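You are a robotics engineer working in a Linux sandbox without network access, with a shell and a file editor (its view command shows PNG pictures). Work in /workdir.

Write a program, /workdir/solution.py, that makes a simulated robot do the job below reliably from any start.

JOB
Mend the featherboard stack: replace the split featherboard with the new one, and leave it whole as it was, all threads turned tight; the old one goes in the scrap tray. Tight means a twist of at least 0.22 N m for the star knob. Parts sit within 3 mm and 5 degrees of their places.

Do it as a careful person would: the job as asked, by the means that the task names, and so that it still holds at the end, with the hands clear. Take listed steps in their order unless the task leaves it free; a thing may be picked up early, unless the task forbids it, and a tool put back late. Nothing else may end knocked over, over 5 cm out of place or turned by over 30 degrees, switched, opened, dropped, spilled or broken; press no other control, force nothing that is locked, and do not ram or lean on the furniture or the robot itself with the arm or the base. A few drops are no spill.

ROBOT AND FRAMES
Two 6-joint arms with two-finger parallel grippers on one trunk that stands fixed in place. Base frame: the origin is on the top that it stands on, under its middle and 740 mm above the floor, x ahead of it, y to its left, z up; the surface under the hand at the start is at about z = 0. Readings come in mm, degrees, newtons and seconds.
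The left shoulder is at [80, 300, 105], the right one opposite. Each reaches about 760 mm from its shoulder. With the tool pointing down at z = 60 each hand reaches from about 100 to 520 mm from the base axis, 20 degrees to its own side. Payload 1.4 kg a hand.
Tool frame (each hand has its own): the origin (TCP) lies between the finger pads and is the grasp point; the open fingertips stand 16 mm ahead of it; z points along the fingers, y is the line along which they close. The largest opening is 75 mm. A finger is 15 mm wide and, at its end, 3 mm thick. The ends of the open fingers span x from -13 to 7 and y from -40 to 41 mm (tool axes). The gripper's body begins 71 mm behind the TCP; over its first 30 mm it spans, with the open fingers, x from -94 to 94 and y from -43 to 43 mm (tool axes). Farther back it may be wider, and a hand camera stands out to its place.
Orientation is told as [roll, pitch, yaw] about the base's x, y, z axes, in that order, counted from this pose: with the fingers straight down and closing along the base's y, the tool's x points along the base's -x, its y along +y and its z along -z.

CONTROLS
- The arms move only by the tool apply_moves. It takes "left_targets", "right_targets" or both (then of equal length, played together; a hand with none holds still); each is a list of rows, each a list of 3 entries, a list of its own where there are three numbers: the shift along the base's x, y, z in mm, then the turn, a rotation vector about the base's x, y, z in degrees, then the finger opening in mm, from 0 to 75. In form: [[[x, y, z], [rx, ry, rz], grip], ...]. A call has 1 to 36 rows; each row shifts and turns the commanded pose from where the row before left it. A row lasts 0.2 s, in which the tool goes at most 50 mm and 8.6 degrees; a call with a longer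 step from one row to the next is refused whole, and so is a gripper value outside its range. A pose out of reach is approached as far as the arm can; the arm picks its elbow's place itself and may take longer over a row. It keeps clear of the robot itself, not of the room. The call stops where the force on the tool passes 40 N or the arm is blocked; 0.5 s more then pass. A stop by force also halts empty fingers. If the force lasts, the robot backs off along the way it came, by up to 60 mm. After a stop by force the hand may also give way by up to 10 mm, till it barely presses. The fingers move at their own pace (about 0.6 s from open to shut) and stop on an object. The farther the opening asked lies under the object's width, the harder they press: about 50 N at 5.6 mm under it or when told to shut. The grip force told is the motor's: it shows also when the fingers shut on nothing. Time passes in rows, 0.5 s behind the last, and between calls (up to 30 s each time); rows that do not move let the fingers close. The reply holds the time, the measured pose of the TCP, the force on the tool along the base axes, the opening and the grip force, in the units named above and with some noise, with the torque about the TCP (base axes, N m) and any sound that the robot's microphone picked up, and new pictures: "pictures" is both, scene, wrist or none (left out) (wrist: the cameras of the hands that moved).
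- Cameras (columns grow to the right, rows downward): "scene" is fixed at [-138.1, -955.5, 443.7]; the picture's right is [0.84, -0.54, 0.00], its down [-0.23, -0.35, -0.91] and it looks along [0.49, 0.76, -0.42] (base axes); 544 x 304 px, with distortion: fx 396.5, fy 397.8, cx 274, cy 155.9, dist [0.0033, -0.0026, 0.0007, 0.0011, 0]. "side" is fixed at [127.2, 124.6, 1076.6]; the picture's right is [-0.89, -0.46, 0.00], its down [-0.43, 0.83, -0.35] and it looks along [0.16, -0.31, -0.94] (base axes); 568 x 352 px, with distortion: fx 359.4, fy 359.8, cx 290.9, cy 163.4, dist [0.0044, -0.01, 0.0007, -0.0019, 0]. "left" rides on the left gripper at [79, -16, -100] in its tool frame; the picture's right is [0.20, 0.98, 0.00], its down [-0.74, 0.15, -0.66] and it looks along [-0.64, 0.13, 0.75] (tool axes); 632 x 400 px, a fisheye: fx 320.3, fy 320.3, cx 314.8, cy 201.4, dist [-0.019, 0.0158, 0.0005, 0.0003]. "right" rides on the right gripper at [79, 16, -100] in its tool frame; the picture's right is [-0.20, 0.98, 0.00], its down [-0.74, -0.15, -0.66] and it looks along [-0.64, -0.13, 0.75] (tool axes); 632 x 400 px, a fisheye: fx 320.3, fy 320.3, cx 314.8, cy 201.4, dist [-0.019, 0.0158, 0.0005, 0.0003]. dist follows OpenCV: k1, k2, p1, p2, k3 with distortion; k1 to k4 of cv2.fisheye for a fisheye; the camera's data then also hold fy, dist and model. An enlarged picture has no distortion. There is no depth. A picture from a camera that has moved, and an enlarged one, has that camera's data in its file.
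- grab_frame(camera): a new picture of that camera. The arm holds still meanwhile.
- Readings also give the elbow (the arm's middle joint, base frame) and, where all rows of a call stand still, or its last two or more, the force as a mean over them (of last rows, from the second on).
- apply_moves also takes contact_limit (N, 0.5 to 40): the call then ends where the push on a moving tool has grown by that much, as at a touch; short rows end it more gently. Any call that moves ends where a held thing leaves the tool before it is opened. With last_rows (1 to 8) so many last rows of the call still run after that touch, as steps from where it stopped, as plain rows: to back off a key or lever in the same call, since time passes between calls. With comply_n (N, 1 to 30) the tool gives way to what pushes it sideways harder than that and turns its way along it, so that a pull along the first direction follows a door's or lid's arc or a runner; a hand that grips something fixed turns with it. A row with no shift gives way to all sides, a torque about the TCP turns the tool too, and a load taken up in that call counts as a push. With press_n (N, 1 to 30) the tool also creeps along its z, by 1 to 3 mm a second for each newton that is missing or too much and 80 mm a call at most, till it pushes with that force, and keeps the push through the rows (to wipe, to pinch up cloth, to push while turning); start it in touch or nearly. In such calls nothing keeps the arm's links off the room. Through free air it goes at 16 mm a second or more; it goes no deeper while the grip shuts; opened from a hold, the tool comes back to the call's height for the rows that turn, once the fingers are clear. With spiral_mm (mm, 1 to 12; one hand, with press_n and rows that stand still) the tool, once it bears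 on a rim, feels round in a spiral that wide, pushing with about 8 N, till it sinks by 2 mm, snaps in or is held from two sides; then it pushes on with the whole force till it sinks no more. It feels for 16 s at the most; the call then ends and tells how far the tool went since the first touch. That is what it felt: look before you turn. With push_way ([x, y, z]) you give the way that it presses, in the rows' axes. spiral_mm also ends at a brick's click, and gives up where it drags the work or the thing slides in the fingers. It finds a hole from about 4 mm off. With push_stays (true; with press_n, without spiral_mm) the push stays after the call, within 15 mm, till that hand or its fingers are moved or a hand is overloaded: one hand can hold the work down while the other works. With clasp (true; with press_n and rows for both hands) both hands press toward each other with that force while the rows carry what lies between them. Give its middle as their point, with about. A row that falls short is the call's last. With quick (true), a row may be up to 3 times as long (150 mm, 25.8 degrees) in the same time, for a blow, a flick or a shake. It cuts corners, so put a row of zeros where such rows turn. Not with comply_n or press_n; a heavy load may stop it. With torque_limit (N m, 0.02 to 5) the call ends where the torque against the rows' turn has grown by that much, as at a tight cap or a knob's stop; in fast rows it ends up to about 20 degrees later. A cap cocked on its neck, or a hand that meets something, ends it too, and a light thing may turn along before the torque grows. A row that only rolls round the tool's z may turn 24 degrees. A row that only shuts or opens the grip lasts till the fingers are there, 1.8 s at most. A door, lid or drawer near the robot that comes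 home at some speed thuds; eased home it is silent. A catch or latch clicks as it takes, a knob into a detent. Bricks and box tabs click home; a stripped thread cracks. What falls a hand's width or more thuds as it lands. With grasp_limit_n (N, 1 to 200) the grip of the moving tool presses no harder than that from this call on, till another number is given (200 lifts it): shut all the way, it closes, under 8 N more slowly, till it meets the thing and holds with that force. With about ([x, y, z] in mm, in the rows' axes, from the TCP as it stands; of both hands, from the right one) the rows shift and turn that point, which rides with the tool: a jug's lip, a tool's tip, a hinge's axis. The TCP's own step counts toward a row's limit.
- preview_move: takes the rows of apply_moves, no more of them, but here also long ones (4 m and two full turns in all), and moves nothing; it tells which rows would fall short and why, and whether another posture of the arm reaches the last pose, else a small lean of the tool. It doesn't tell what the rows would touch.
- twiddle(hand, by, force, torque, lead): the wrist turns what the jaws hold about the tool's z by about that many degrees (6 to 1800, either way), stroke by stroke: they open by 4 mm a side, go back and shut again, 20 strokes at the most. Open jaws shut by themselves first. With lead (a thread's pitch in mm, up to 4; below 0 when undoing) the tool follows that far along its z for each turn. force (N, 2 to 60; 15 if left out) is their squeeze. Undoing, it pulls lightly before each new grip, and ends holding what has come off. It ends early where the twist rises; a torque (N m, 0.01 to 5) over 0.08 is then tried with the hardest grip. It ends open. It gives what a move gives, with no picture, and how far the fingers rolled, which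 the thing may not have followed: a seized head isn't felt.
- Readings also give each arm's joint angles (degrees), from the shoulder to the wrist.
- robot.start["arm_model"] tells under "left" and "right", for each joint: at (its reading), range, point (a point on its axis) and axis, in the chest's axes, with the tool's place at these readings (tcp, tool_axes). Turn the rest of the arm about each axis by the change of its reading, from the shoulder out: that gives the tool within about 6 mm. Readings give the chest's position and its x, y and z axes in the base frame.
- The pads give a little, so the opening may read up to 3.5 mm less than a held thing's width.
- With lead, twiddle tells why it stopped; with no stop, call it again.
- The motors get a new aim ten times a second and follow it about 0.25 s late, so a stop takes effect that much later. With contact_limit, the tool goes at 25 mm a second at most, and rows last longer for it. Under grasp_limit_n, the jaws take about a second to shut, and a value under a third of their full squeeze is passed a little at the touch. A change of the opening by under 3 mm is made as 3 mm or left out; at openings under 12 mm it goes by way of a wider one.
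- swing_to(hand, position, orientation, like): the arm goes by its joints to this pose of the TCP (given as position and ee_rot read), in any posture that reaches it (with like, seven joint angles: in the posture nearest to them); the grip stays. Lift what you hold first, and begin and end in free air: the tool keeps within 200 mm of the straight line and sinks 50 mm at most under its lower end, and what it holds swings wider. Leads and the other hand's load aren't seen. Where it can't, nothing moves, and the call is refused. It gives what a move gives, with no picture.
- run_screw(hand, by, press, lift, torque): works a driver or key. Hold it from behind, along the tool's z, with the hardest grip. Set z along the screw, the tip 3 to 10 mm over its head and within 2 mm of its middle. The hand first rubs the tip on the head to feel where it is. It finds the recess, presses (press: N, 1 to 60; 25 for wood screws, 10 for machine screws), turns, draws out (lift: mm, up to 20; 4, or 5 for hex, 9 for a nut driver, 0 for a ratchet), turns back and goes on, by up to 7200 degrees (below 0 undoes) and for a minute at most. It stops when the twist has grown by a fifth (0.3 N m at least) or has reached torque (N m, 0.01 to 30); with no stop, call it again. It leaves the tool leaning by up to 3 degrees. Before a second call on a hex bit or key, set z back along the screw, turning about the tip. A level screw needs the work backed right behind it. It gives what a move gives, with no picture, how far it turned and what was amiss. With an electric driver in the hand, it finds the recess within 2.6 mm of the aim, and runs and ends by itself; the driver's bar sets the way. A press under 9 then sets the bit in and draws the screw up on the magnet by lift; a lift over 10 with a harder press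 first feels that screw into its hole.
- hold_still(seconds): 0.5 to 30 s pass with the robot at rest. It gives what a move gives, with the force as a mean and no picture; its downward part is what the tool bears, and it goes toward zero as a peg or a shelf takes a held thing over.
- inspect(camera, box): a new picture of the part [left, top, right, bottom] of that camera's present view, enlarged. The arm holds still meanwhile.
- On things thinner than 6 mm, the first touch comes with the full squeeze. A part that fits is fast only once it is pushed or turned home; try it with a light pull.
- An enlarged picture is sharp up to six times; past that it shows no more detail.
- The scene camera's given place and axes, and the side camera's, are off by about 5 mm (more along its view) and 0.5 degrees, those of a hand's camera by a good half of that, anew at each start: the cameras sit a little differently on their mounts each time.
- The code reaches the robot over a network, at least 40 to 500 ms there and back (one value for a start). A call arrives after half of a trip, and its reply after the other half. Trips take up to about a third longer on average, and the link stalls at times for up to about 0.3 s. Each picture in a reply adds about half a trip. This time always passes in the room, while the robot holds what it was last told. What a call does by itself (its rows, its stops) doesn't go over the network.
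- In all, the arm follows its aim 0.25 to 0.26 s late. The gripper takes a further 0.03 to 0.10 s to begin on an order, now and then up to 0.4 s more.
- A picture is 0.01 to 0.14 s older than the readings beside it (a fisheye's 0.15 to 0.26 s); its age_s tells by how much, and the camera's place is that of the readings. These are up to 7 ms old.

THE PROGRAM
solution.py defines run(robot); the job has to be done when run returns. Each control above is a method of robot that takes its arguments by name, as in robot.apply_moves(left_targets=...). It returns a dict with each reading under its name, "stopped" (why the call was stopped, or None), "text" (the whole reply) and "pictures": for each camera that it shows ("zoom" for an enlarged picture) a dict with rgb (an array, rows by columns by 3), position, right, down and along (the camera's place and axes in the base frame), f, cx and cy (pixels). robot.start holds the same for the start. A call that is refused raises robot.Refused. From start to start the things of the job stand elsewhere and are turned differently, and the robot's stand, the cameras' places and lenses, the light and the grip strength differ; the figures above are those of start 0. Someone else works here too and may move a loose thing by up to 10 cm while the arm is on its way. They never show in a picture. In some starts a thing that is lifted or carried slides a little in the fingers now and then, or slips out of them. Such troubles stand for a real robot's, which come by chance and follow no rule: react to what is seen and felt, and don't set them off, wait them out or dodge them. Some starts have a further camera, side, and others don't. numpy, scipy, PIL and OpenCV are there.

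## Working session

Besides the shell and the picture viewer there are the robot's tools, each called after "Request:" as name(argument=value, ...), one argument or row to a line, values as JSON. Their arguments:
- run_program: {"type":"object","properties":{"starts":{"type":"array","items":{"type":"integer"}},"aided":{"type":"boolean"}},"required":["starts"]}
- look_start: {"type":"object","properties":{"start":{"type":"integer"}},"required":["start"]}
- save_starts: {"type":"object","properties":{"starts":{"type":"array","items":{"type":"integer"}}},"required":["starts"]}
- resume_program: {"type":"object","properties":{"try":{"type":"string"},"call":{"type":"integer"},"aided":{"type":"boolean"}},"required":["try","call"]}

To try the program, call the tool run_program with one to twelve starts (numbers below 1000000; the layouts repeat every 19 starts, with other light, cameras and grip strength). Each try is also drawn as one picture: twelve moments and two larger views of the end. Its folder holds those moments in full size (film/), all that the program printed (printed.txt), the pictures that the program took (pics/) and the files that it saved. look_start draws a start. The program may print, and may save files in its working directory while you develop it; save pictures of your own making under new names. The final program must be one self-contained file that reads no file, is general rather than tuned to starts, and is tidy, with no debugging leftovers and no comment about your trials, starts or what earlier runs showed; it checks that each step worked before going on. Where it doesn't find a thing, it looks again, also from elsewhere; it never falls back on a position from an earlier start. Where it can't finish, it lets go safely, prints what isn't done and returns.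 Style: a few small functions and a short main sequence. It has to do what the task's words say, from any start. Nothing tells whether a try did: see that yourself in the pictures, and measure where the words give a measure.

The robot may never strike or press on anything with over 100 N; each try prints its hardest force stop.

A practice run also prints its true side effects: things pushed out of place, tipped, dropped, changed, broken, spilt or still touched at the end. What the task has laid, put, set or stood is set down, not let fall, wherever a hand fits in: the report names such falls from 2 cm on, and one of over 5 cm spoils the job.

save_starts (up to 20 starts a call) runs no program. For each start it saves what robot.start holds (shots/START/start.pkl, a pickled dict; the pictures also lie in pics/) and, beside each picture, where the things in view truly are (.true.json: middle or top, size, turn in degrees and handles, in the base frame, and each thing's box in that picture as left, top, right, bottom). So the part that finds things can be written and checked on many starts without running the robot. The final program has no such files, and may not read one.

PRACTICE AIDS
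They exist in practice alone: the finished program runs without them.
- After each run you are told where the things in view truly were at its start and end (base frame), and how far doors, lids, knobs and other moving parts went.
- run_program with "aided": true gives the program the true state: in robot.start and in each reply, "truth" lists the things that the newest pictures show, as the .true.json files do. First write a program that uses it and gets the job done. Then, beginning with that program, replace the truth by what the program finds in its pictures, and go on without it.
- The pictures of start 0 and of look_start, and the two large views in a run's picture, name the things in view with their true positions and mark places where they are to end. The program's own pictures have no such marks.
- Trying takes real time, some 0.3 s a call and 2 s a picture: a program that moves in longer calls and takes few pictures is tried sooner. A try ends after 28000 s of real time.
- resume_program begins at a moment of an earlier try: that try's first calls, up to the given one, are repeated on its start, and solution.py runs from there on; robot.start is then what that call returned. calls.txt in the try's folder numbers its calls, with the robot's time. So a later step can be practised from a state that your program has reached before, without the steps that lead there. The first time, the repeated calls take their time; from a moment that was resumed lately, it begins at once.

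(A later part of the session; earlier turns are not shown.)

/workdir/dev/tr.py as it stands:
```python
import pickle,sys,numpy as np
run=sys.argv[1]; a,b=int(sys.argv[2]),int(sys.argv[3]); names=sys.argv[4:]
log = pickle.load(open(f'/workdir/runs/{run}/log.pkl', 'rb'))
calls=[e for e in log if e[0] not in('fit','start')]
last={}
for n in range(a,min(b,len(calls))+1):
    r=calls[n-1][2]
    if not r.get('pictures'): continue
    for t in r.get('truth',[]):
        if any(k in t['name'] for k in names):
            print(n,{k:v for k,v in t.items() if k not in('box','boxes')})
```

```bash
cd /workdir; python3 dev/tr.py 021_start24 355 407 knob | awk '{print}' | cut -c1-170 | awk '!s[substr($0,5)]++' | head; echo; grep -n -B7 -A6 '! .*star knob is not where' runs/021_start21/dbg.txt | cut -c1-200; echo; for s in 19 20 21 22 23 24 25 26; do grep -B1 'identify' runs/021_start$s/dbg.txt | grep -A1 '\[\*' | grep identify | cut -c1-140 | sed "s/^/$s/"; done | grep -v 'None' | head -30
```

```text
356 {'name': 'star knob', 'centre': [240.0, -210.0, 13.0], 'size': [39.0, 39.0, 27.0], 'yaw': 89.0, 'tilt': 0, 'foot_top_z': [0.0, 27.0]}
356 {'name': 'star knob', 'centre': [239.0, -281.0, 13.0], 'size': [39.0, 39.0, 27.0], 'yaw': 90.0, 'tilt': 0, 'foot_top_z': [0.0, 27.0]}
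383 {'name': 'star knob', 'centre': [236.0, -281.0, 16.0], 'size': [39.0, 39.0, 27.0], 'yaw': 89.0, 'tilt': 17, 'foot_top_z': [-5.0, 36.0]}
388 {'name': 'star knob', 'centre': [233.0, -278.0, 15.0], 'size': [39.0, 39.0, 27.0], 'yaw': 80.0, 'tilt': 57, 'foot_top_z': [-12.0, 43.0]}

155-  identify clamp bar 3 True 0.89/127 (-1.6 1.3 84.3 -0.5 1.3 0.0) (0.1 0.2 -1.1 0.8 -0.6 -0.2)
156-  look 79 c379 r (-1.0 -1.1 96.3 -89.9 0.4 0.2) moved (-0.5 0.6 0.0) [st 0.88/292] [red 0.77/60] [knob 0.00/90] [*bar 0.85/128]
157-< slip_over (1.0 -0.0 68.9 -0.0 -0.3 0.0) c384
158-  look 80 c389 r (1.5 -2.5 106.6 -89.8 1.0 2.0) moved (0.1 -0.1 0.1) [st 0.83/290] [tray 0.48/29] [red 0.78/106] [bar 0.85/128] [knob 0.00/96]
159-CHECKPOINT clamp bar 389
160-> pick star knob (-109.3 -60.3 0.0 0.0 0.0 0.5) c389 t752.9
161-  look 81 c391 r (-109.0 -60.5 69.2 60.0 0.2 0.4) moved (-0.2 0.1 0.3) [st 0.59/131] [new 1.00/57] [sp 0.83/30] [red 1.00/28] [knob 0.00/87]
162:! pick: the star knob is not where it should be
163-> recover star knob (-109.3 -60.3 0.0 0.0 0.0 0.5) c391 t760.5
164-> find star knob  c393 t764.9
165-  look 82 c395 r (-119.1 -62.0 134.5 11.4 0.1 0.5) moved (1.0 1.7 -0.4) [st 0.85/240] [tray 0.74/109 (1.6 -0.2 0.0 -0.2)] [old 0.70/202 (0.4 1.7 0.0 -0.5)] [new 1.00/58] [sp 0.77/30] [red 0.97/80]
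166-  identify star knob 4 True 0.98/93 (-72.8 -103.6 0.0 0.0 0.0 0.4) 
167-< find (-72.8 -103.6 0.0 0.0 0.0 0.4) c395
168-< recover (-72.8 -103.6 0.0 0.0 0.0 0.4) c395

19  identify star knob 3 True 0.70/66 (-2.7 -41.0 83.7 -0.9 0.2 -10.3) (2.2 -0.2 -0.5 0.5 1.0 10.7)
21  identify clamp bar 3 True 0.89/127 (-1.6 1.3 84.3 -0.5 1.3 0.0) (0.1 0.2 -1.1 0.8 -0.6 -0.2)
22  identify star knob 3 True 0.78/63 (-2.0 -41.2 84.8 0.7 -0.0 -5.4) (0.6 -0.6 -1.9 1.0 -0.3 5.2)
22  identify clamp bar 3 True 0.91/127 (-3.4 3.0 82.8 -0.3 1.2 0.4) (-0.0 0.2 -0.9 0.7 -0.8 -0.2)
26  identify star knob 3 True 0.78/59 (1.4 -38.9 87.5 -0.2 0.3 -7.7) (-0.6 -0.2 -1.7 0.3 0.4 7.4)
26  identify spacer 3 True 0.85/136 (-1.9 2.1 84.0 3.0 -0.7 0.8) (0.9 0.3 0.2 -0.8 3.0 -0.3)
```

```bash
cd /workdir && ls && wc -l src/*.py && cat src/a_core.py
```

```text
__pycache__
dev
mk.sh
pics
runs
shots
solution.py
src
src_old1
src_old2
start0
v
  575 src/a_core.py
  281 src/b_find.py
  337 src/c_job.py
   26 src/x0.py
   45 src/x1.py
   14 src/x10.py
   25 src/x11.py
   20 src/x12.py
   28 src/x2.py
   24 src/x3.py
   43 src/x4.py
   16 src/x5.py
   19 src/x6.py
   45 src/x7.py
   24 src/x8.py
   33 src/x9.py
  107 src/z_dbg.py
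 1662 total
"""Mend the featherboard stack: swap the split featherboard for the new one.

All planning is in the station's frame: the origin is on the table midway between the two studs,
x points to the fence, y along it, z up.  The arms' readings are off by degrees, so each hand
camera matches the edges of a model of the station and its parts, and a Kalman filter turns
these matches into joint offsets.
"""
import cv2
import numpy as np
from scipy.linalg import block_diag
from scipy.ndimage import maximum_filter1d
from scipy.spatial import ConvexHull
from scipy.spatial.transform import Rotation


class Trouble(Exception):
    """A step that could not be finished."""


# ---------------------------------------------------------------- poses (mm, degrees)

DOWN = np.diag([-1.0, 1.0, -1.0])
inv = np.linalg.inv
norm = np.linalg.norm


def unit(v):
    return v / (norm(v, axis=-1, keepdims=True) + 1e-12)


def turn(vector):
    return cv2.Rodrigues(np.radians(np.asarray(vector, float)))[0]


def pose(position=(0, 0, 0), yaw=0.0, axes=None):
    T = np.eye(4)
    T[:3, :3] = turn([0, 0, yaw]) if axes is None else axes
    T[:3, 3] = position
    return T


def hand_pose(position, yaw=0.0, pitch=0.0, roll=0.0):
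    return pose(position, axes=turn([0, 0, yaw]) @ turn([0, pitch, 0]) @ turn([roll, 0, 0]) @ DOWN)


def hand_angles(T):
    """Yaw, pitch and roll of a hand."""
    return Rotation.from_matrix(T[:3, :3] @ DOWN).as_euler('xyz', degrees=True)[::-1]


def carry(T, points):
    return np.asarray(points, float) @ T[:3, :3].T + T[:3, 3]


def nudge(step, about=(0, 0, 0)):
    """The motion that shifts by step[:3] and turns by step[3:] about a point."""
    R = turn(step[3:])
    return pose(about - R @ about + step[:3], axes=R)


def gap(A, B):
    """Shift and turn that lead from pose B to pose A."""
    return np.r_[A[:3, 3] - B[:3, 3], Rotation.from_matrix(A[:3, :3] @ B[:3, :3].T).as_rotvec(degrees=True)]


def raised(T, by):
    return pose((0, 0, by)) @ T


def at_height(T, z):
    return raised(T, z - T[2, 3])


def flat(T, z=0.0):
    return pose((*T[:2, 3], z), yaw_of(T))


def apart(A, B):
    return norm((A - B)[:2, 3])


def yaw_of(T):
    return np.degrees(np.arctan2(T[1, 0], T[0, 0]))


def tilt_of(T):
    return np.degrees(np.arccos(np.clip(T[2, 2], -1, 1)))


def wrap(angle, period=360):
    return (angle + period / 2) % period - period / 2


# ---------------------------------------------------------------- shapes

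COLOURS = dict(table=(185, 180, 170), insert=(62, 62, 68), red=(160, 42, 40), black=(28, 28, 30),
               blue=(35, 65, 105), wood=(205, 160, 105), old=(75, 52, 32), metal=(140, 140, 142),
               yellow=(190, 140, 20), fence=(130, 92, 55), finger=(45, 45, 45), hole=(30, 20, 16))
DARK = ('black', 'finger', 'red', 'old', 'blue', 'insert')


class Solid:
    """A convex body: its face planes, and points with directions along its edges."""

    def __init__(self, corners, colour, step=3.0):
        self.corners = corners = np.asarray(corners, float)
        self.colour = colour
        hull = ConvexHull(corners)
        self.planes = np.unique(hull.equations.round(5) + 0.0, axis=0)
        points, ways = [], []
        for i, face in enumerate(hull.simplices):
            for k, j in enumerate(hull.neighbors[i]):
                a, b = corners[np.delete(face, k)]
                if j > i and hull.equations[i, :3] @ hull.equations[j, :3] < 0.9999 and norm(b - a) > 0.5:
                    n = max(1, round(norm(b - a) / step))
                    points += [a + (b - a) * (t + 0.5) / n for t in range(n)]
                    ways += [unit(b - a)] * n
        self.points, self.ways = np.array(points), np.array(ways)


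def prism(outline, z0, z1, colour, step=3.0):
    return Solid([(x, y, z) for x, y in outline for z in (z0, z1)], colour, step)


def block(x0, x1, y0, y1, z0, z1, colour, step=3.0):
    return prism([(x0, y0), (x1, y0), (x1, y1), (x0, y1)], z0, z1, colour, step)


def disc(x, y, radius, z0, z1, colour, sides=16):
    a = np.arange(sides) * 2 * np.pi / sides
    radius /= np.cos(np.pi / sides)
    return prism(np.c_[x + radius * np.cos(a), y + radius * np.sin(a)], z0, z1, colour)


STUDS = (-40, 40)
STUD_TOP = 75.0
HOLE = 4.75
FENCE = 95.6


def holes(top):
    return [disc(0, y, HOLE, top - 1, top + 0.05, 'hole') for y in STUDS]


def board_shape(colour):
    comb = [(12, -65), (38, -46.8), (38, 65.3), (12, 46)]
    return [block(-20, 12, -65, 65, 0, 14, colour), prism(comb, 0, 14, colour)] + holes(14)


def knob_shape():
    quarter = [(19.9, 2.3), (18.4, 4.4), (13, 7.5)]
    lobes = [(sx * k * x, sy * k * y, z) for x, y in quarter for sx in (-1, 1) for sy in (-1, 1)
             for k, z in ((0.8, 13.1), (1, 14.6), (1, 25), (0.92, 27))]
    return [Solid(carry(pose(yaw=a), lobes), 'black') for a in (30, 90, 150)] + [disc(0, 0, 9.2, 0, 16, 'black', 12)]


def station_shape():
    fence = [block(FENCE, 115, 26.3 * s, 330 * s, 0, 61, 'fence', 6) for s in (-1, 1)]
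    studs = [disc(0, y, 3.85, 5, STUD_TOP - 0.5, 'metal', 12) for y in STUDS]
    return [block(28.9, 95.7, -110.1, 110.1, -1, 0.1, 'insert'), disc(71, 0, 21, -1, 0.2, 'red', 32),
            disc(71, 0, 10.9, -1, 0.3, 'black', 20), block(-20.2, 20, -87.5, 87.5, 0, 6, 'metal')] + fence + studs


def tray_shape():
    def ring(inset, z):
        x, y = 61.5 - inset, 100.5 - inset
        half = [(x, 11 - y), (x, y - 11), (x - 11, y), (11 - x, y)]
        return [(s * a, s * b, z) for s in (1, -1) for a, b in half]

    rings = np.array([ring(0, 31.5), ring(3, 31.5), ring(5, 0), ring(8, 0)])
    walls = [Solid(np.r_[rings[:, k], rings[:, k - 1]], 'yellow', 5) for k in range(8)]
    return walls + [Solid(ring(6, 0) + ring(6, 3), 'yellow', 500)]


def finger_shape(opening, margin=0.0):
    """Both fingers in the tool's frame, from their cross-sections: z, far x, inner y, outer y."""
    cuts = [(16 + 2 * margin, -5, -0.35, 2.65), (-9.8, -27.2, 0.25, 7.1), (-52.9, -67.2, 3.4, 25.2)]
    if margin:
        cuts.append((-66, -67.2, 3.4, 25.2))
    rings = [[(x, y + opening / 2, z) for x in (far - margin, 6.7 + margin) for y in (inner - margin, outer + margin)]
             for z, far, inner, outer in cuts]
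    return [Solid(np.array(a + b) * (1, side, 1), 'finger', 1.5) for side in (-1, 1) for a, b in zip(rings, rings[1:])]


def hand_shape(opening):
    return finger_shape(opening, 1.5) + [block(-80, 12, -95, 95, -100, -59, 'finger', 100)]


FIXED = np.zeros(6)
SEATED = np.array([0.7, 0.7, 0, 0, 0, 0.7])
THREADED = np.array([0.2, 0.2, 2, 0, 0, 12])
LYING = np.array([4, 4, 0, 0, 0, 4])
HELD = np.array([0.7, 1, 0, 0, 0, 0.5])
SLID = np.array([4, 4, 4, 5, 5, 5])


class Thing:
    """A shape at a pose: in the station's frame, or in the tool's while an arm holds it.

    slack tells how far it may be from that pose, as shifts and turns in its own axes."""

    def __init__(self, name, solids, T=None, slack=FIXED, holder=None, period=360):
        self.name, self.solids, self.T, self.slack, self.holder = name, solids, T, slack, holder
        self.colour, self.period = solids[0].colour, period
        self.corners = np.vstack([s.corners for s in solids])
        self.low, self.high = self.corners.min(0), self.corners.max(0)
        self.middle = (self.low + self.high) / 2
        self.match, self.edges = 0.0, 0

    def place(self):
        return self.holder.pose() @ self.T if self.holder else self.T

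    def lay(self, T, slack):
        self.T, self.slack, self.holder = T, slack, None

    def seen(self, least=0.58):
        return self.edges >= 15 and self.match > least


# ---------------------------------------------------------------- matching shapes to pictures

class View:
    """A picture with its lens."""

    def __init__(self, picture):
        self.image = picture['rgb'].astype(np.float32)
        self.f, self.centre = picture['f'], np.array([picture['cx'], picture['cy']])
        self.fisheye = picture['dist'] if picture.get('model') == 'fisheye' else None

    def project(self, P):
        if self.fisheye is None:
            return P[:, :2] / np.maximum(P[:, 2:], 1e-3) * self.f + self.centre
        r = np.hypot(P[:, 0], P[:, 1]) + 1e-9
        angle = np.arctan2(r, P[:, 2])
        bent = angle * np.polyval([*self.fisheye[::-1], 1], angle ** 2)
        return P[:, :2] * (bent / r)[:, None] * self.f + self.centre

    def shows(self, P):
        size = np.array(self.image.shape[1::-1])
        pixel = self.project(P)
        return (P[:, 2] > 15) & (pixel > 4).all(1) & (pixel < size - 5).all(1) & (norm(pixel - size / 2, axis=1) < 0.56 * size[0])

    def sample(self, pixels):
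        pixels = pixels.astype(np.float32)
        return cv2.remap(self.image, pixels[..., 0], pixels[..., 1], cv2.INTER_LINEAR, borderMode=cv2.BORDER_REPLICATE)


def cast(scene, rays):
    """For rays from the camera: the distance to the first solid hit, its index (or -1) and the face's normal."""
    depth, hit, normal = np.full(len(rays), np.inf), np.full(len(rays), -1), np.zeros((len(rays), 3))
    for i, (solid, T) in enumerate(scene):
        normals = solid.planes[:, :3] @ T[:3, :3].T
        slope = rays @ normals.T + 1e-12
        reach = (normals @ T[:3, 3] - solid.planes[:, 3]) / slope
        entries = np.where(slope < 0, reach, -np.inf)
        entry = entries.max(1)
        first = (entry < np.where(slope > 0, reach, np.inf).min(1)) & (entry > 0) & (entry < depth)
        depth[first], hit[first], normal[first] = entry[first], i, normals[entries[first].argmax(1)]
    return depth, hit, normal


class Edges:
    """The edge points of things that a camera should see, with the contrast expected across each."""

    def __init__(self, view, camera, things, screens=()):
        bodies = [(thing, inv(camera) @ thing.place()) for thing in [*things, *screens]]
        scene = [(solid, T) for thing, T in bodies for solid in thing.solids]
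        owners = np.array([k for k, thing in enumerate(things) for _ in thing.solids])
        drawn = scene[:len(owners)]
        P = np.vstack([carry(T, solid.points) for solid, T in drawn])
        way = np.vstack([solid.ways @ T[:3, :3].T for solid, T in drawn])
        own = np.concatenate([np.full(len(solid.points), i) for i, (solid, _) in enumerate(drawn)])
        keep = view.shows(P) & (np.abs((unit(P) * way).sum(1)) < 0.95)
        P, way, own = P[keep], way[keep], own[keep]

        aside = unit(np.cross(P, way))
        rays = np.r_[unit(P) - aside * 1.6 / view.f, unit(P) + aside * 1.6 / view.f]
        depth, hit, normal = (a.reshape(2, len(P), *a.shape[1:]) for a in cast(scene, rays))
        beyond = depth - norm(P, axis=1)
        names = np.array([solid.colour for solid, _ in scene] + ['table'])[hit]
        crease = names[0] == names[1]
        keep = (((hit == own) & (np.abs(beyond) < 4)).any(0) & ~((hit != own) & (beyond < -2.5)).any(0)
                & ~(crease & ((normal[0] * normal[1]).sum(1) > 0.75)))
        shade = np.where(hit < 0, 1, 0.68 + 0.32 * np.clip(normal @ camera[2, :3], 0, 1))
        colour = np.array([COLOURS[s.colour] for s, _ in scene] + [COLOURS['table']])[hit] * shade[..., None]
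        shiny = (names == 'metal').any(0) & ~np.isin(names, DARK).any(0)

        self.view, self.P, self.owner, self.crease = view, P[keep], owners[own[keep]], crease[keep]
        contrast = (colour[1] - colour[0]) / (colour.sum(0) + 30)
        self.contrast = np.where((names == 'hole').any(0)[:, None], contrast.mean(1, keepdims=True), contrast)[keep]
        self.unsigned = (crease | shiny)[keep]
        self.shading = 0.75 * ((self.contrast.std(1) > 0.05) & ~self.unsigned)[:, None]  # hue outweighs shadows
        self.contrast -= self.shading * self.contrast.mean(1, keepdims=True)
        self.pixel = view.project(self.P)
        self.along = unit(view.project(self.P + 0.1 * way[keep]) - self.pixel)
        self.across = self.along[:, ::-1] * (-1, 1)
        self.across *= np.sign(self.shift(aside[keep]))[:, None]

    def shift(self, motion):
        """Pixels across the edge by which each point moves for a small motion of it."""
        return ((self.view.project(self.P + 0.05 * motion) - self.pixel) * self.across).sum(1) * 20

    def slopes(self, frame, about):
        """Pixels per mm of shift and per degree of turn, along the axes of a frame (camera's coordinates)."""
        axes = frame[:3, :3].T
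        arm = self.P - about
        return np.array([self.shift(a) for a in axes] + [self.shift(np.radians(np.cross(a, arm))) for a in axes]).T

    def profiles(self, reach):
        """How well the picture shows the expected edge at each offset, and the bare size of the step there."""
        pixels = self.pixel[:, None] + np.arange(-reach - 2, reach + 3)[:, None] * self.across[:, None]
        line = sum(self.view.sample(pixels + k * self.along[:, None]) for k in range(-2, 3)) / 5
        before, after = (line[:, :-4] + line[:, 1:-3]) / 2, (line[:, 3:-1] + line[:, 4:]) / 2
        contrast = (after - before) / (after + before + 30)
        contrast -= self.shading[:, None] * contrast.mean(2, keepdims=True)
        agree = np.clip(((unit(contrast) * unit(self.contrast)[:, None]).sum(2) - 0.2) / 0.6, 0, 1)
        size = norm(contrast, axis=2) * np.where(self.unsigned[:, None], 1, agree)
        usual = np.where(self.unsigned, 0.08, 0.04 + 0.25 * norm(self.contrast, axis=1))[:, None]
        return size ** 2 / (size ** 2 + usual ** 2), norm(after - before, axis=2)

    def offsets(self, reach):
        """The offset of the likeliest edge in the picture from each point, and its quality."""
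        quality, step = self.profiles(reach + 1)
        offset = np.arange(-reach, reach + 1)
        quality = quality[:, 1:-1] * (step[:, 1:-1] >= step[:, :-2]) * (step[:, 1:-1] > step[:, 2:])
        i, j = np.arange(len(step)), (quality * np.exp(-(offset / reach) ** 2)).argmax(1)
        a, b, c = step[i, j], step[i, j + 1], step[i, j + 2]
        return offset[j] + np.clip(0.5 * (a - c) / (a - 2 * b + c - 1e-6), -0.5, 0.5), quality[i, j]


RANDOM = np.random.default_rng(0)


def swarm(quality, start, slopes):
    """The step, in standard deviations, that lays the most points on edges; start and slopes are in pixels."""
    reach = quality.shape[1] // 2
    quality = quality - quality.mean(1, keepdims=True)
    rows, best = np.arange(len(quality)), np.zeros((1, slopes.shape[1]))
    for blur, spread in ((7, 1.2), (5, 0.4), (3, 0.15), (1, 0.06)):
        wide = maximum_filter1d(quality, blur, axis=1)
        wide[:, [0, -1]] = 0
        steps = best[RANDOM.integers(len(best), size=1500)] + RANDOM.normal(size=(1500, best.shape[1])) * spread
        steps = np.r_[best, steps]
        columns = np.clip(np.rint(start + steps @ slopes.T).astype(int) + reach, 0, 2 * reach)
        best = steps[np.argsort((steps ** 2).sum(1) - wide[rows, columns].sum(1))[:25]]
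    return best[0]


def fit(arm, view, things, screens):
    """Correct the arm's offsets and the poses of the things so that their edges lie on the picture's."""
    spread = block_diag(np.linalg.cholesky(arm.doubt), *[np.diag(t.slack) for t in things])
    first = len(arm.error)
    columns = [slice(first + 6 * k, first + 6 * k + 6) for k in range(len(things))]
    total = np.zeros(len(spread))

    def linearise():
        camera = arm.camera()
        edges = Edges(view, camera, things, screens)
        slopes = np.zeros((len(edges.P), len(total)))
        standing = np.array([t.holder is None for t in things])[edges.owner]
        slopes[standing, :first] = -(edges.slopes(inv(camera), np.zeros(3)) @ arm.motions(camera[:3, 3]))[standing]
        for k, thing in enumerate(things):
            mine = edges.owner == k
            if thing.slack.any() and mine.any():
                frame = inv(camera) @ thing.place()
                slopes[mine, columns[k]] = edges.slopes(frame, carry(frame, thing.middle))[mine]
        return edges, slopes @ spread

    def advance(step):
        total[:] += step
        step = spread @ step
        arm.error += step[:first]
        for thing, part in zip(things, columns):
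            thing.T = thing.T @ nudge(step[part], thing.middle)

    edges, slopes = linearise()
    if len(edges.P) < 10:
        for thing in things:
            thing.match, thing.edges = 0.0, 0
        return
    quality = edges.profiles(45)[0] * np.where(edges.crease, 0.3, 1)[:, None]
    firm = np.array([t.holder is None and t.slack.max() <= 1 for t in things])[edges.owner]
    step = np.zeros(len(total))
    for mine, part in [(firm, slice(0, first))] + [(edges.owner == k, part) for k, part in enumerate(columns)]:
        if mine.sum() > 15 and slopes[mine, part].any():
            step[part] = swarm(quality[mine], slopes[mine] @ step, slopes[mine, part])
    advance(step)

    for reach in (7, 4, 3):
        edges, slopes = linearise()
        if len(edges.P) == 0:
            break
        offset, quality = edges.offsets(reach)
        step = np.zeros(len(total))
        for _ in range(6):
            miss = offset - slopes @ step
            weight = 0.4 * quality * np.where(edges.crease, 0.3, 1) / (1 + (4 * miss / reach) ** 2) ** 2
            information = slopes.T @ (slopes * weight[:, None]) + np.eye(len(total))
            step = np.linalg.solve(information, slopes.T @ (weight * offset) - total)
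        advance(step)
        arm.doubt = (spread @ inv(information) @ spread.T)[:first, :first]
        good = (quality > 0.35) & (np.abs(miss) < 1.6)
        for k, thing in enumerate(things):
            mine = (edges.owner == k) & ~edges.crease
            thing.edges, thing.match = mine.sum(), good[mine].sum() / max(mine.sum(), 1)


# ---------------------------------------------------------------- the arms

JOINTS = [0, 1, 3, 4, 5, 6]
CLOSE_UP = [160, 0, 470, 310]
OPEN = 75.0


class Arm:
    """One arm with its hand camera, moved in the station's frame with its learnt errors taken out."""

    def __init__(self, robot, side):
        self.robot, self.side, self.grip = robot, side, OPEN
        model = robot.start['arm_model'][side]
        self.chest = pose(robot.start['chest position'], axes=np.array(robot.start['chest axes']).T)
        self.axes, self.pivots = unit(np.array(model['axis'])[JOINTS]), np.array(model['point'])[JOINTS]
        self.zero, self.limits = np.array(model['at'])[JOINTS], np.array(model['range'])[JOINTS]
        self.tool = pose(model['tcp'], axes=Rotation.from_matrix(np.array(model['tool_axes']).T).as_matrix())
        self.base = np.eye(4)
        self.error = np.zeros(9)  # six joint offsets, then a shift of the whole arm
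        self.doubt = np.diag([4, 0.7, 0.7, 3, 3, 3, 25, 25, 2]) ** 2.0
        self.take(robot.start)
        self.aim = self.last_look = self.joints  # aim: where the joints would come to rest in free air
        lens = robot.start['pictures'][side]
        axes = Rotation.from_matrix(np.array([lens['right'], lens['down'], lens['along']]).T).as_matrix()
        self.mount = inv(self.pose()) @ pose(lens['position'], axes=axes)

    def take(self, reply):
        roll, pitch, yaw = reply[self.side + '_ee_rot']
        read = hand_pose(reply[self.side + '_position'], yaw, pitch, roll)
        joints = np.array(reply[self.side + '_joint angles'])[JOINTS]
        self.joints = self.solve(self.pose(joints) @ inv(self.as_read(joints)) @ read, joints)
        self.width, self.twist = reply[self.side + '_width'], reply[self.side + '_torque'][2]
        self.force = norm(reply[self.side + '_contact_force'])
        self.reply = reply

    def chain(self, joints, T):
        """The tool's pose for these joint angles with the chest at T, and the joints' axes and pivots."""
        axes, pivots = [], []
        for axis, pivot, angle in zip(self.axes, self.pivots, joints - self.zero):
            axes.append(T[:3, :3] @ axis)
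            pivots.append(carry(T, pivot))
            T = T @ nudge(np.r_[0, 0, 0, axis * angle], pivot)
        return T @ self.tool, np.array(axes), np.array(pivots)

    def true_chain(self, joints):
        return self.chain(joints + self.error[:6], pose(self.error[6:]) @ self.base @ self.chest)

    def as_read(self, joints):
        return self.chain(joints, self.chest)[0]

    def pose(self, joints=None):
        return self.true_chain(self.joints if joints is None else joints)[0]

    def camera(self):
        return self.pose() @ self.mount

    def foot(self):
        return self.true_chain(self.joints)[2][0, :2]

    def bearing(self, target):
        out = target[:2, 3] - self.foot()
        return np.degrees(np.arctan2(out[1], out[0]))

    def motions(self, point, joints=None):
        """How a point on the hand shifts and turns with each of the arm's errors."""
        _, axes, pivots = self.true_chain(self.joints if joints is None else joints)
        return np.c_[np.c_[np.radians(np.cross(axes, point - pivots)), axes].T, np.eye(6, 3)]

    def solve(self, target, joints):
        """The joint readings, near the given ones, at which the tool is truly at the target."""
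        for _ in range(30):
            now = self.pose(joints)
            miss = gap(target, now)
            if np.abs(miss).max() < 0.02:
                break
            step = np.linalg.lstsq(self.motions(now[:3, 3], joints)[:, :6], miss, rcond=1e-4)[0]
            joints = joints + step * min(1, 25 / np.abs(step).max())
        return joints

    def room(self, target):
        """About the degrees that the joints have to spare at the target; below zero it is out of reach."""
        bearing, sign = self.bearing(target), self.axes[0, 2]
        wrist = wrap(bearing - hand_angles(target)[0])
        joints = self.solve(target, np.array([sign * (bearing - yaw_of(self.base)), 15, 95, 70, 90, sign * wrist]))
        if np.abs(gap(target, self.pose(joints))).max() > 0.1:
            return -90.0
        tool, _, pivots = self.chain(joints, self.chest)
        off_foot = norm(tool[:2, 3] - pivots[0, :2]) - np.interp(abs(wrist), (25, 45, 70, 110), (166, 134, 134, 164))
        return min((joints - self.limits[:, 0]).min(), (self.limits[:, 1] - joints).min(), off_foot / 2)

    def spelt(self, T):
        """Position and angles of a hand pose, with the yaw on the side to which the wrist can turn."""
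        yaw, pitch, roll = hand_angles(T)
        return np.r_[T[:3, 3], self.bearing(T) + wrap(yaw - self.bearing(T)), pitch, roll]

    def rows(self, targets, speed=25, spin=8):
        """Rows that lead the aim straight through the targets at so many mm and degrees a row."""
        a, rows, longest = self.spelt(self.pose(self.aim)), [], 8.5 if spin <= 8 else 25
        for b in map(self.spelt, targets):
            count = int(max(norm((b - a)[:3]) / speed, np.abs((b - a)[3:]).sum() / spin)) + 1
            for c in np.linspace(a, b, count + 1)[1:]:
                before, self.aim = self.aim, self.solve(hand_pose(c[:3], *c[3:]), self.aim)
                step = gap(self.as_read(self.aim), self.as_read(before))
                parts = int(max(norm(step[:3]) / 49, norm(step[3:]) / longest)) + 1
                rows += [[list(step[:3] / parts), list(step[3:] / parts), self.grip]] * parts
            a = b
        return rows

    def rest(self, grip=None):
        """A row that stands still, till the fingers are at a new opening if one is given."""
        self.grip = self.grip if grip is None else float(min(grip, OPEN))
        return [[[0, 0, 0], [0, 0, 0], self.grip]]

    def play(self, rows, **options):
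        """Run rows; tell whether they ran to their end."""
        for k in range(0, len(rows), 36):
            self.take(self.robot.apply_moves(**{self.side + '_targets': rows[k:k + 36]}, **options))
            if self.reply['stopped']:
                self.aim = self.joints
                return False
        return True

    def learn_aim(self):
        """In free air, draw the aim toward the readings: only half way where friction may explain the gap."""
        lag = gap(self.pose(), self.pose(self.aim))
        self.aim = self.aim + (self.joints - self.aim) * (1 if max(norm(lag[:3]) / 3.5, norm(lag[3:]) / 2) > 1 else 0.5)

    def push(self, *targets, speed=6):
        """Move where something may be in the way; the soft arm then stays behind its aim."""
        if not self.play(self.rows(targets, speed) + self.rest()):
            raise Trouble(f'the {self.side} arm stopped short: {self.reply["stopped"]}')

    def go(self, *targets, speed=25):
        """Move through free air."""
        self.push(*targets, speed=speed)
        if self.force > 8 and norm(gap(self.pose(), targets[-1])[:3]) > 3:
            raise Trouble(f'something is in the way of the {self.side} arm')
        self.learn_aim()

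    def settle(self, target, within=0.7, tries=6):
        """Go to the target and work off what friction and sag leave over."""
        for _ in range(tries):
            miss = gap(target, self.pose())
            if norm(miss[:3]) < within and norm(miss[3:]) < within:
                break
            self.go(target, speed=12)

    def picture(self, box=CLOSE_UP):
        """An enlarged part of the hand camera's view, or without a box all of it."""
        drift = np.minimum(0.06 + 0.02 * np.abs(self.joints - self.last_look), 0.3)
        self.doubt = self.doubt + np.diag(np.r_[drift, 0.2, 0.2, 0.2] ** 2)
        self.last_look = self.joints
        if box is None:
            return View(self.robot.grab_frame(camera=self.side)['pictures'][self.side])
        return View(self.robot.inspect(camera=self.side, box=box)['pictures']['zoom'])

    def hand(self):
        return Thing('hand', hand_shape(self.width), np.eye(4), holder=self)

    def find_mount(self):
        """Learn where the camera sits on the hand from the outline of the fingers."""
        view = self.picture([180, 90, 450, 360])
        rail = Thing('rail', [block(-80, 30, -95, 95, -100, -50, 'finger', 100)], np.eye(4), holder=self)
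        for slack in (3, 3, 1):
            fingers = Thing('fingers', finger_shape(self.width), np.eye(4), np.repeat([slack, 0.1], 3), self)
            fit(self, view, [fingers], [rail])
            self.mount = inv(fingers.T) @ self.mount
        return fingers.seen()
```

```bash
cd /workdir && cat src/b_find.py
```

```text
# ---------------------------------------------------------------- the things of the job

TIP = 18.5  # how far ahead of the tool's origin the fingers touch


class Part(Thing):
    """A thing that is handled: its seat on the stack, and how the jaws take it across its x axis."""

    def __init__(self, name, solids, seat, width, tips, centre=0.0, period=360, slack=SEATED):
        super().__init__(name, solids, pose(seat), slack, period=period)
        self.seat, self.width = pose(seat), width
        yaws = range(0, 360, 30) if period < 180 else (-90, 90)
        self.grasps = [hand_pose((centre, 0, tips + TIP), yaw) for yaw in yaws]


class Bench:
    """Both arms and all that is known to stand on the table."""

    def __init__(self, robot):
        self.worker, self.helper = Arm(robot, 'right'), Arm(robot, 'left')
        self.station = Thing('station', station_shape(), np.eye(4))
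        self.tray = Thing('scrap tray', tray_shape(), period=180)
        self.split = Part('split featherboard', board_shape('old'), (0, 0, 6), 58, 2.5, 9)
        self.new = Part('new featherboard', board_shape('wood'), (0, 0, 6), 58, 2.5, 9)
        self.spacer = Part('spacer', [block(-18, 18, -58, 58, 0, 18, 'blue')] + holes(18), (0, 0, 20), 36, 3, period=180)
        self.red = Part('red featherboard', board_shape('red'), (0, 0, 38), 58, 2, 9)
        self.bar = Part('clamp bar', [block(-12, 12, -56, 56, 0, 8, 'metal')] + holes(8), (0, 0, 52), 24, 1.5, period=180)
        self.knobs = [Part('star knob', knob_shape(), (0, y, 60), 38, 6.5, period=60, slack=THREADED) for y in STUDS]
        self.new.T = None
        self.things = [self.station, self.tray, self.split, self.new, self.spacer, self.red, self.bar, *self.knobs]

    def standing(self, but=None):
        return [thing for thing in self.things if thing.T is not None and thing.holder is None and thing is not but]

    def held(self, arm):
        return [thing for thing in self.things if thing.holder is arm]

    def screens(self, arm, thing):
        """All that may hide the thing from the arm's camera."""
        return [other for other in self.standing() + self.held(arm) if other is not thing] + [arm.hand()]

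    def look(self, arm, box=CLOSE_UP):
        """Take a picture and correct the arm and the things that it shows."""
        view = arm.picture(box)
        things = self.standing() + self.held(arm)
        before = [thing.T for thing in things]
        fit(arm, view, things, [arm.hand()])
        for thing, T in zip(things, before):
            if not thing.seen():
                thing.T = T
        return view


# ---------------------------------------------------------------- ways and places

def footprint(corners, T, margin=0.0):
    """The outline on the table of a box round the corners, widened by a margin along its own axes."""
    low, high = corners.min(0) - margin, corners.max(0) + margin
    box = [(x, y, z) for x in (low[0], high[0]) for y in (low[1], high[1]) for z in (low[2], high[2])]
    return cv2.convexHull(carry(T, box)[:, :2].astype(np.float32))


def overlap(a, b):
    return cv2.intersectConvexConvex(a, b)[0] > 0


def obstacles(bench):
    """Outline and height of all that stands on the table."""
    return [(footprint(solid.corners, thing.T), carry(thing.T, solid.corners)[:, 2].max())
            for thing in bench.standing() for solid in thing.solids]


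def clearance(bench, part, H):
    """About the least distance between a hand at H, open round the part, and the other things."""
    def distance(a, b, T):
        return (carry(T, a.points) @ b.planes[:, :3].T + b.planes[:, 3]).max(1).min()

    hand = hand_shape(part.width + 16)
    others = [(solid, inv(H) @ thing.T) for thing in bench.standing(part) for solid in thing.solids if solid.corners[:, 2].max() > 1]
    return min(min(distance(solid, piece, T), distance(piece, solid, inv(T))) for solid, T in others for piece in hand)


def travel(bench, arm, target):
    """Bring the hand to the target, on a way as low as the things in between allow."""
    load = np.vstack([carry(thing.T, thing.corners) for thing in bench.held(arm)] + [[(-30, -45, TIP), (10, 45, 0)]])
    a, b = arm.spelt(arm.pose(arm.aim)), arm.spelt(target)
    count = int(max(norm((b - a)[:2]) / 24, abs(b[3] - a[3]) / 7.5)) + 1
    way = [hand_pose(c[:3], *c[3:]) for c in np.linspace(a, b, count + 1)]
    hills = obstacles(bench)
    tops = [max([top for outline, top in hills if overlap(outline, footprint(load, T, 20))] + [32]) for T in way]
    heights = maximum_filter1d(tops, 3) + 12 + [-(load @ T[2, :3]).min() for T in way]
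    arm.go(*[at_height(T, z) for T, z in zip(way, np.maximum(heights, min(a[2], b[2])))], target)


def reach(arm, T):
    """The arm's room for a hand at T and above it."""
    return min(arm.room(T), arm.room(raised(T, 45)))


def free_place(bench, arm, part):
    """The nearest spot to the stack at which the arm can lay the held part for the working arm to take it up."""
    taken = [outline for outline, _ in obstacles(bench)] + [footprint(bench.bar.corners, np.eye(4), 45)]
    spots = [pose((x, y, 0), yaw) for x in range(-200, 41, 10) for y in range(-400, 401, 10) for yaw in (0, 90, 180, 270)]
    for T in sorted(spots, key=lambda T: norm(T[:2, 3]) + abs(wrap(yaw_of(T) - yaw_of(part.place()))) / 3):
        H, outline = T @ inv(part.T), footprint(part.corners, T, np.array([30, 22, 0]))
        if (carry(inv(arm.base), T[:3, 3])[0] > 185 and norm(T[:2, 3] - arm.foot()) < 420
                and not any(overlap(outline, other) for other in taken) and reach(arm, H) > 6
                and max(reach(bench.worker, T @ G) for G in part.grasps) > 6 and clearance(bench, part, H) > 8):
            return T
    raise Trouble(f'no room on the table for the {part.name}')


def vantage(arm, bearing, radius, height=135):
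    """A hand pose from which to look down; the bearing counts from straight ahead toward the other arm."""
    yaw = yaw_of(arm.base) + (bearing if arm.side == 'right' else -bearing)
    return hand_pose(carry(pose((*arm.foot(), height), yaw), (radius, 0, 0)), yaw)


def vantages(arm):
    return [vantage(arm, bearing, radius) for bearing in (10, -15, 35, -40, 55) for radius in (270, 170, 350)]


# ---------------------------------------------------------------- finding things

CELL = 3.0


def visible(view, camera, points, screens):
    P = carry(inv(camera), points)
    free = view.shows(P)
    scene = [(solid, inv(camera) @ thing.place()) for thing in screens for solid in thing.solids]
    free[free] = cast(scene, unit(P[free]))[0] > norm(P[free], axis=1) - 1
    return free


def tint(colours):
    """Colours on a scale on which light and shade count for little."""
    logs = np.log(np.asarray(colours, np.float32) + 15)
    return logs - 0.7 * logs.mean(-1, keepdims=True)


def stencil(thing, yaw):
    """The thing's outline on a plan, as a filter that compares its inside with a rim round it."""
    half = int(norm(np.maximum(-thing.low, thing.high)[:2]) / CELL) + 5
    inside = np.zeros((2 * half + 1, 2 * half + 1), np.float32)
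    for solid in thing.solids:
        corners = np.rint(16 * (carry(pose(yaw=yaw), solid.corners)[:, :2] / CELL + half)).astype(np.int32)
        cv2.fillConvexPoly(inside, cv2.convexHull(corners), int(solid.colour == thing.colour), shift=4)
    rim = cv2.dilate(inside, cv2.getStructuringElement(cv2.MORPH_ELLIPSE, (9, 9))) - inside
    return inside / inside.sum() - rim / rim.sum()


def guesses(view, camera, thing, screens, base=0.0):
    """Poses, the likeliest first, at which the thing's colour fills its outline if it lies at the height base."""
    x, y = np.meshgrid(*[middle + np.arange(-330, 330, CELL) for middle in camera[:2, 3]])
    plan = np.c_[x.ravel(), y.ravel(), np.full(x.size, base + 0.7 * thing.high[2])]
    free = visible(view, camera, plan, screens).reshape(x.shape)
    colours = tint(view.sample(view.project(carry(inv(camera), plan)).reshape(*x.shape, 2)))
    colours -= np.median(colours[free & (np.hypot(x - x.mean(), y - y.mean()) < 220)], axis=0)
    wanted = tint(COLOURS[thing.colour]) - tint(COLOURS['table'])
    share = colours @ wanted / (wanted @ wanted)
    likeness = np.clip(1.5 * (share - norm(colours - share[..., None] * wanted, axis=2) / norm(wanted)), 0, 1) * free

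    found, best = [], []
    for yaw in range(0, thing.period, 5):
        score = cv2.filter2D(likeness.astype(np.float32), -1, stencil(thing, yaw), borderType=cv2.BORDER_CONSTANT)
        for _ in range(3):
            k = score.argmax()
            found.append((score.flat[k], pose((x.flat[k], y.flat[k], base), yaw)))
            score[np.hypot(x - x.flat[k], y - y.flat[k]) < 60] = 0
    for score, T in sorted(found, key=lambda guess: -guess[0]):
        if score > 0.15 and all(apart(T, B) > 25 or abs(wrap(yaw_of(T) - yaw_of(B), thing.period)) > 22 for B in best):
            best.append(T)
    return best[:8]


def identify(bench, arm, view, thing, poses):
    """Fit the thing to the picture from each of these poses; keep the best fit if it is a sure one."""
    screens, error, doubt = bench.screens(arm, thing), arm.error, arm.doubt
    best = 0.6, 0, thing.T, error, doubt
    for thing.T in poses:
        arm.error = error.copy()
        for _ in range(2):
            arm.doubt = doubt
            fit(arm, view, [thing], screens)
        whole = thing.holder or visible(view, arm.camera(), carry(thing.T, thing.corners), screens).mean() > 0.7
        if whole and thing.seen(best[0]):
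            best = thing.match, thing.edges, thing.T, arm.error, arm.doubt
    thing.match, thing.edges, thing.T, arm.error, arm.doubt = best
    return thing.seen()


def search(bench, arm, thing, near):
    """Look for a thing from one place after another, beginning near a pose and following what looks like it."""
    places, hint = vantages(arm), near
    while places:
        travel(bench, arm, places.pop(np.argmin([apart(place, hint) + apart(place, near) / 3 for place in places])))
        view = bench.look(arm, None)
        poses = [T for T in guesses(view, arm.camera(), thing, bench.screens(arm, thing)) if T[0, 3] < FENCE]
        if identify(bench, arm, view, thing, poses):
            thing.T = thing.T @ pose(yaw=thing.period * round(wrap(yaw_of(near) - yaw_of(thing.T)) / thing.period))
            return True
        hint = poses[0] if poses else near
    return False


def find(bench, thing, near):
    """Find a thing that lies loose, with the other arm if the working arm does not see it."""
    thing.lay(None, LYING)
    if search(bench, bench.worker, thing, near):
        return
    call_helper(bench)
    found = search(bench, bench.helper, thing, near)
    retire(bench, bench.helper)
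    if not found:
        raise Trouble(f'the {thing.name} is nowhere to be seen')


def retire(bench, arm):
    travel(bench, arm, vantage(arm, -5, 200))


def wake(arm):
    """Raise the hand and learn how its camera sits, with the bare table behind the fingers."""
    arm.go(at_height(arm.pose(), 132))
    for bearing in (0, 30, -30):
        arm.go(vantage(arm, bearing, 130, 128))
        if arm.find_mount():
            return
    raise Trouble(f'the {arm.side} camera does not show the fingers')


def call_helper(bench):
    retire(bench, bench.worker)
    if not bench.helper.base[:3, 3].any():
        bench.helper.base = bench.worker.base
        wake(bench.helper)


def lock_on(bench, arm):
    """Tie the arm to the station's frame, if its camera shows the stack from where it is."""
    view, read, doubt = arm.picture(None), arm.camera(), arm.doubt
    marks = [Thing(t.name, t.solids, t.T) for t in (bench.station, bench.split, bench.spacer, bench.red, bench.bar)]

    def matches():
        arm.error = np.zeros(9)
        for _ in range(3):
            arm.doubt = doubt
            fit(arm, view, marks, [arm.hand(), *bench.knobs])
        return sum(t.match * t.edges for t in marks) > 0.6 * max(sum(t.edges for t in marks), 400)

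    top = Thing('top of the stack', bench.red.solids + bench.bar.solids)
    for T in guesses(view, read, top, [arm.hand()], bench.red.seat[2, 3]):
        arm.base = bench.red.seat @ inv(T)
        if matches():
            arm.base = flat(arm.camera() @ inv(read))
            if matches():
                arm.doubt = 4 * arm.doubt
                return True
    arm.base, arm.error, arm.doubt = np.eye(4), np.zeros(9), doubt
    return False


def survey(bench):
    """Find the stack, learn the arm's errors on it, and find the tray and the new featherboard."""
    arm = bench.worker
    wake(arm)
    for place in vantages(arm):
        arm.go(place)
        if lock_on(bench, arm):
            break
    else:
        raise Trouble('the stack is nowhere to be seen')
    for side in (-1, 1):
        travel(bench, arm, hand_pose((0, 45 * side, 125), 60 * side))
        bench.look(arm, None)
        bench.look(arm)
    find(bench, bench.tray, bench.station.T)
    find(bench, bench.new, vantage(arm, 35, 170))
```

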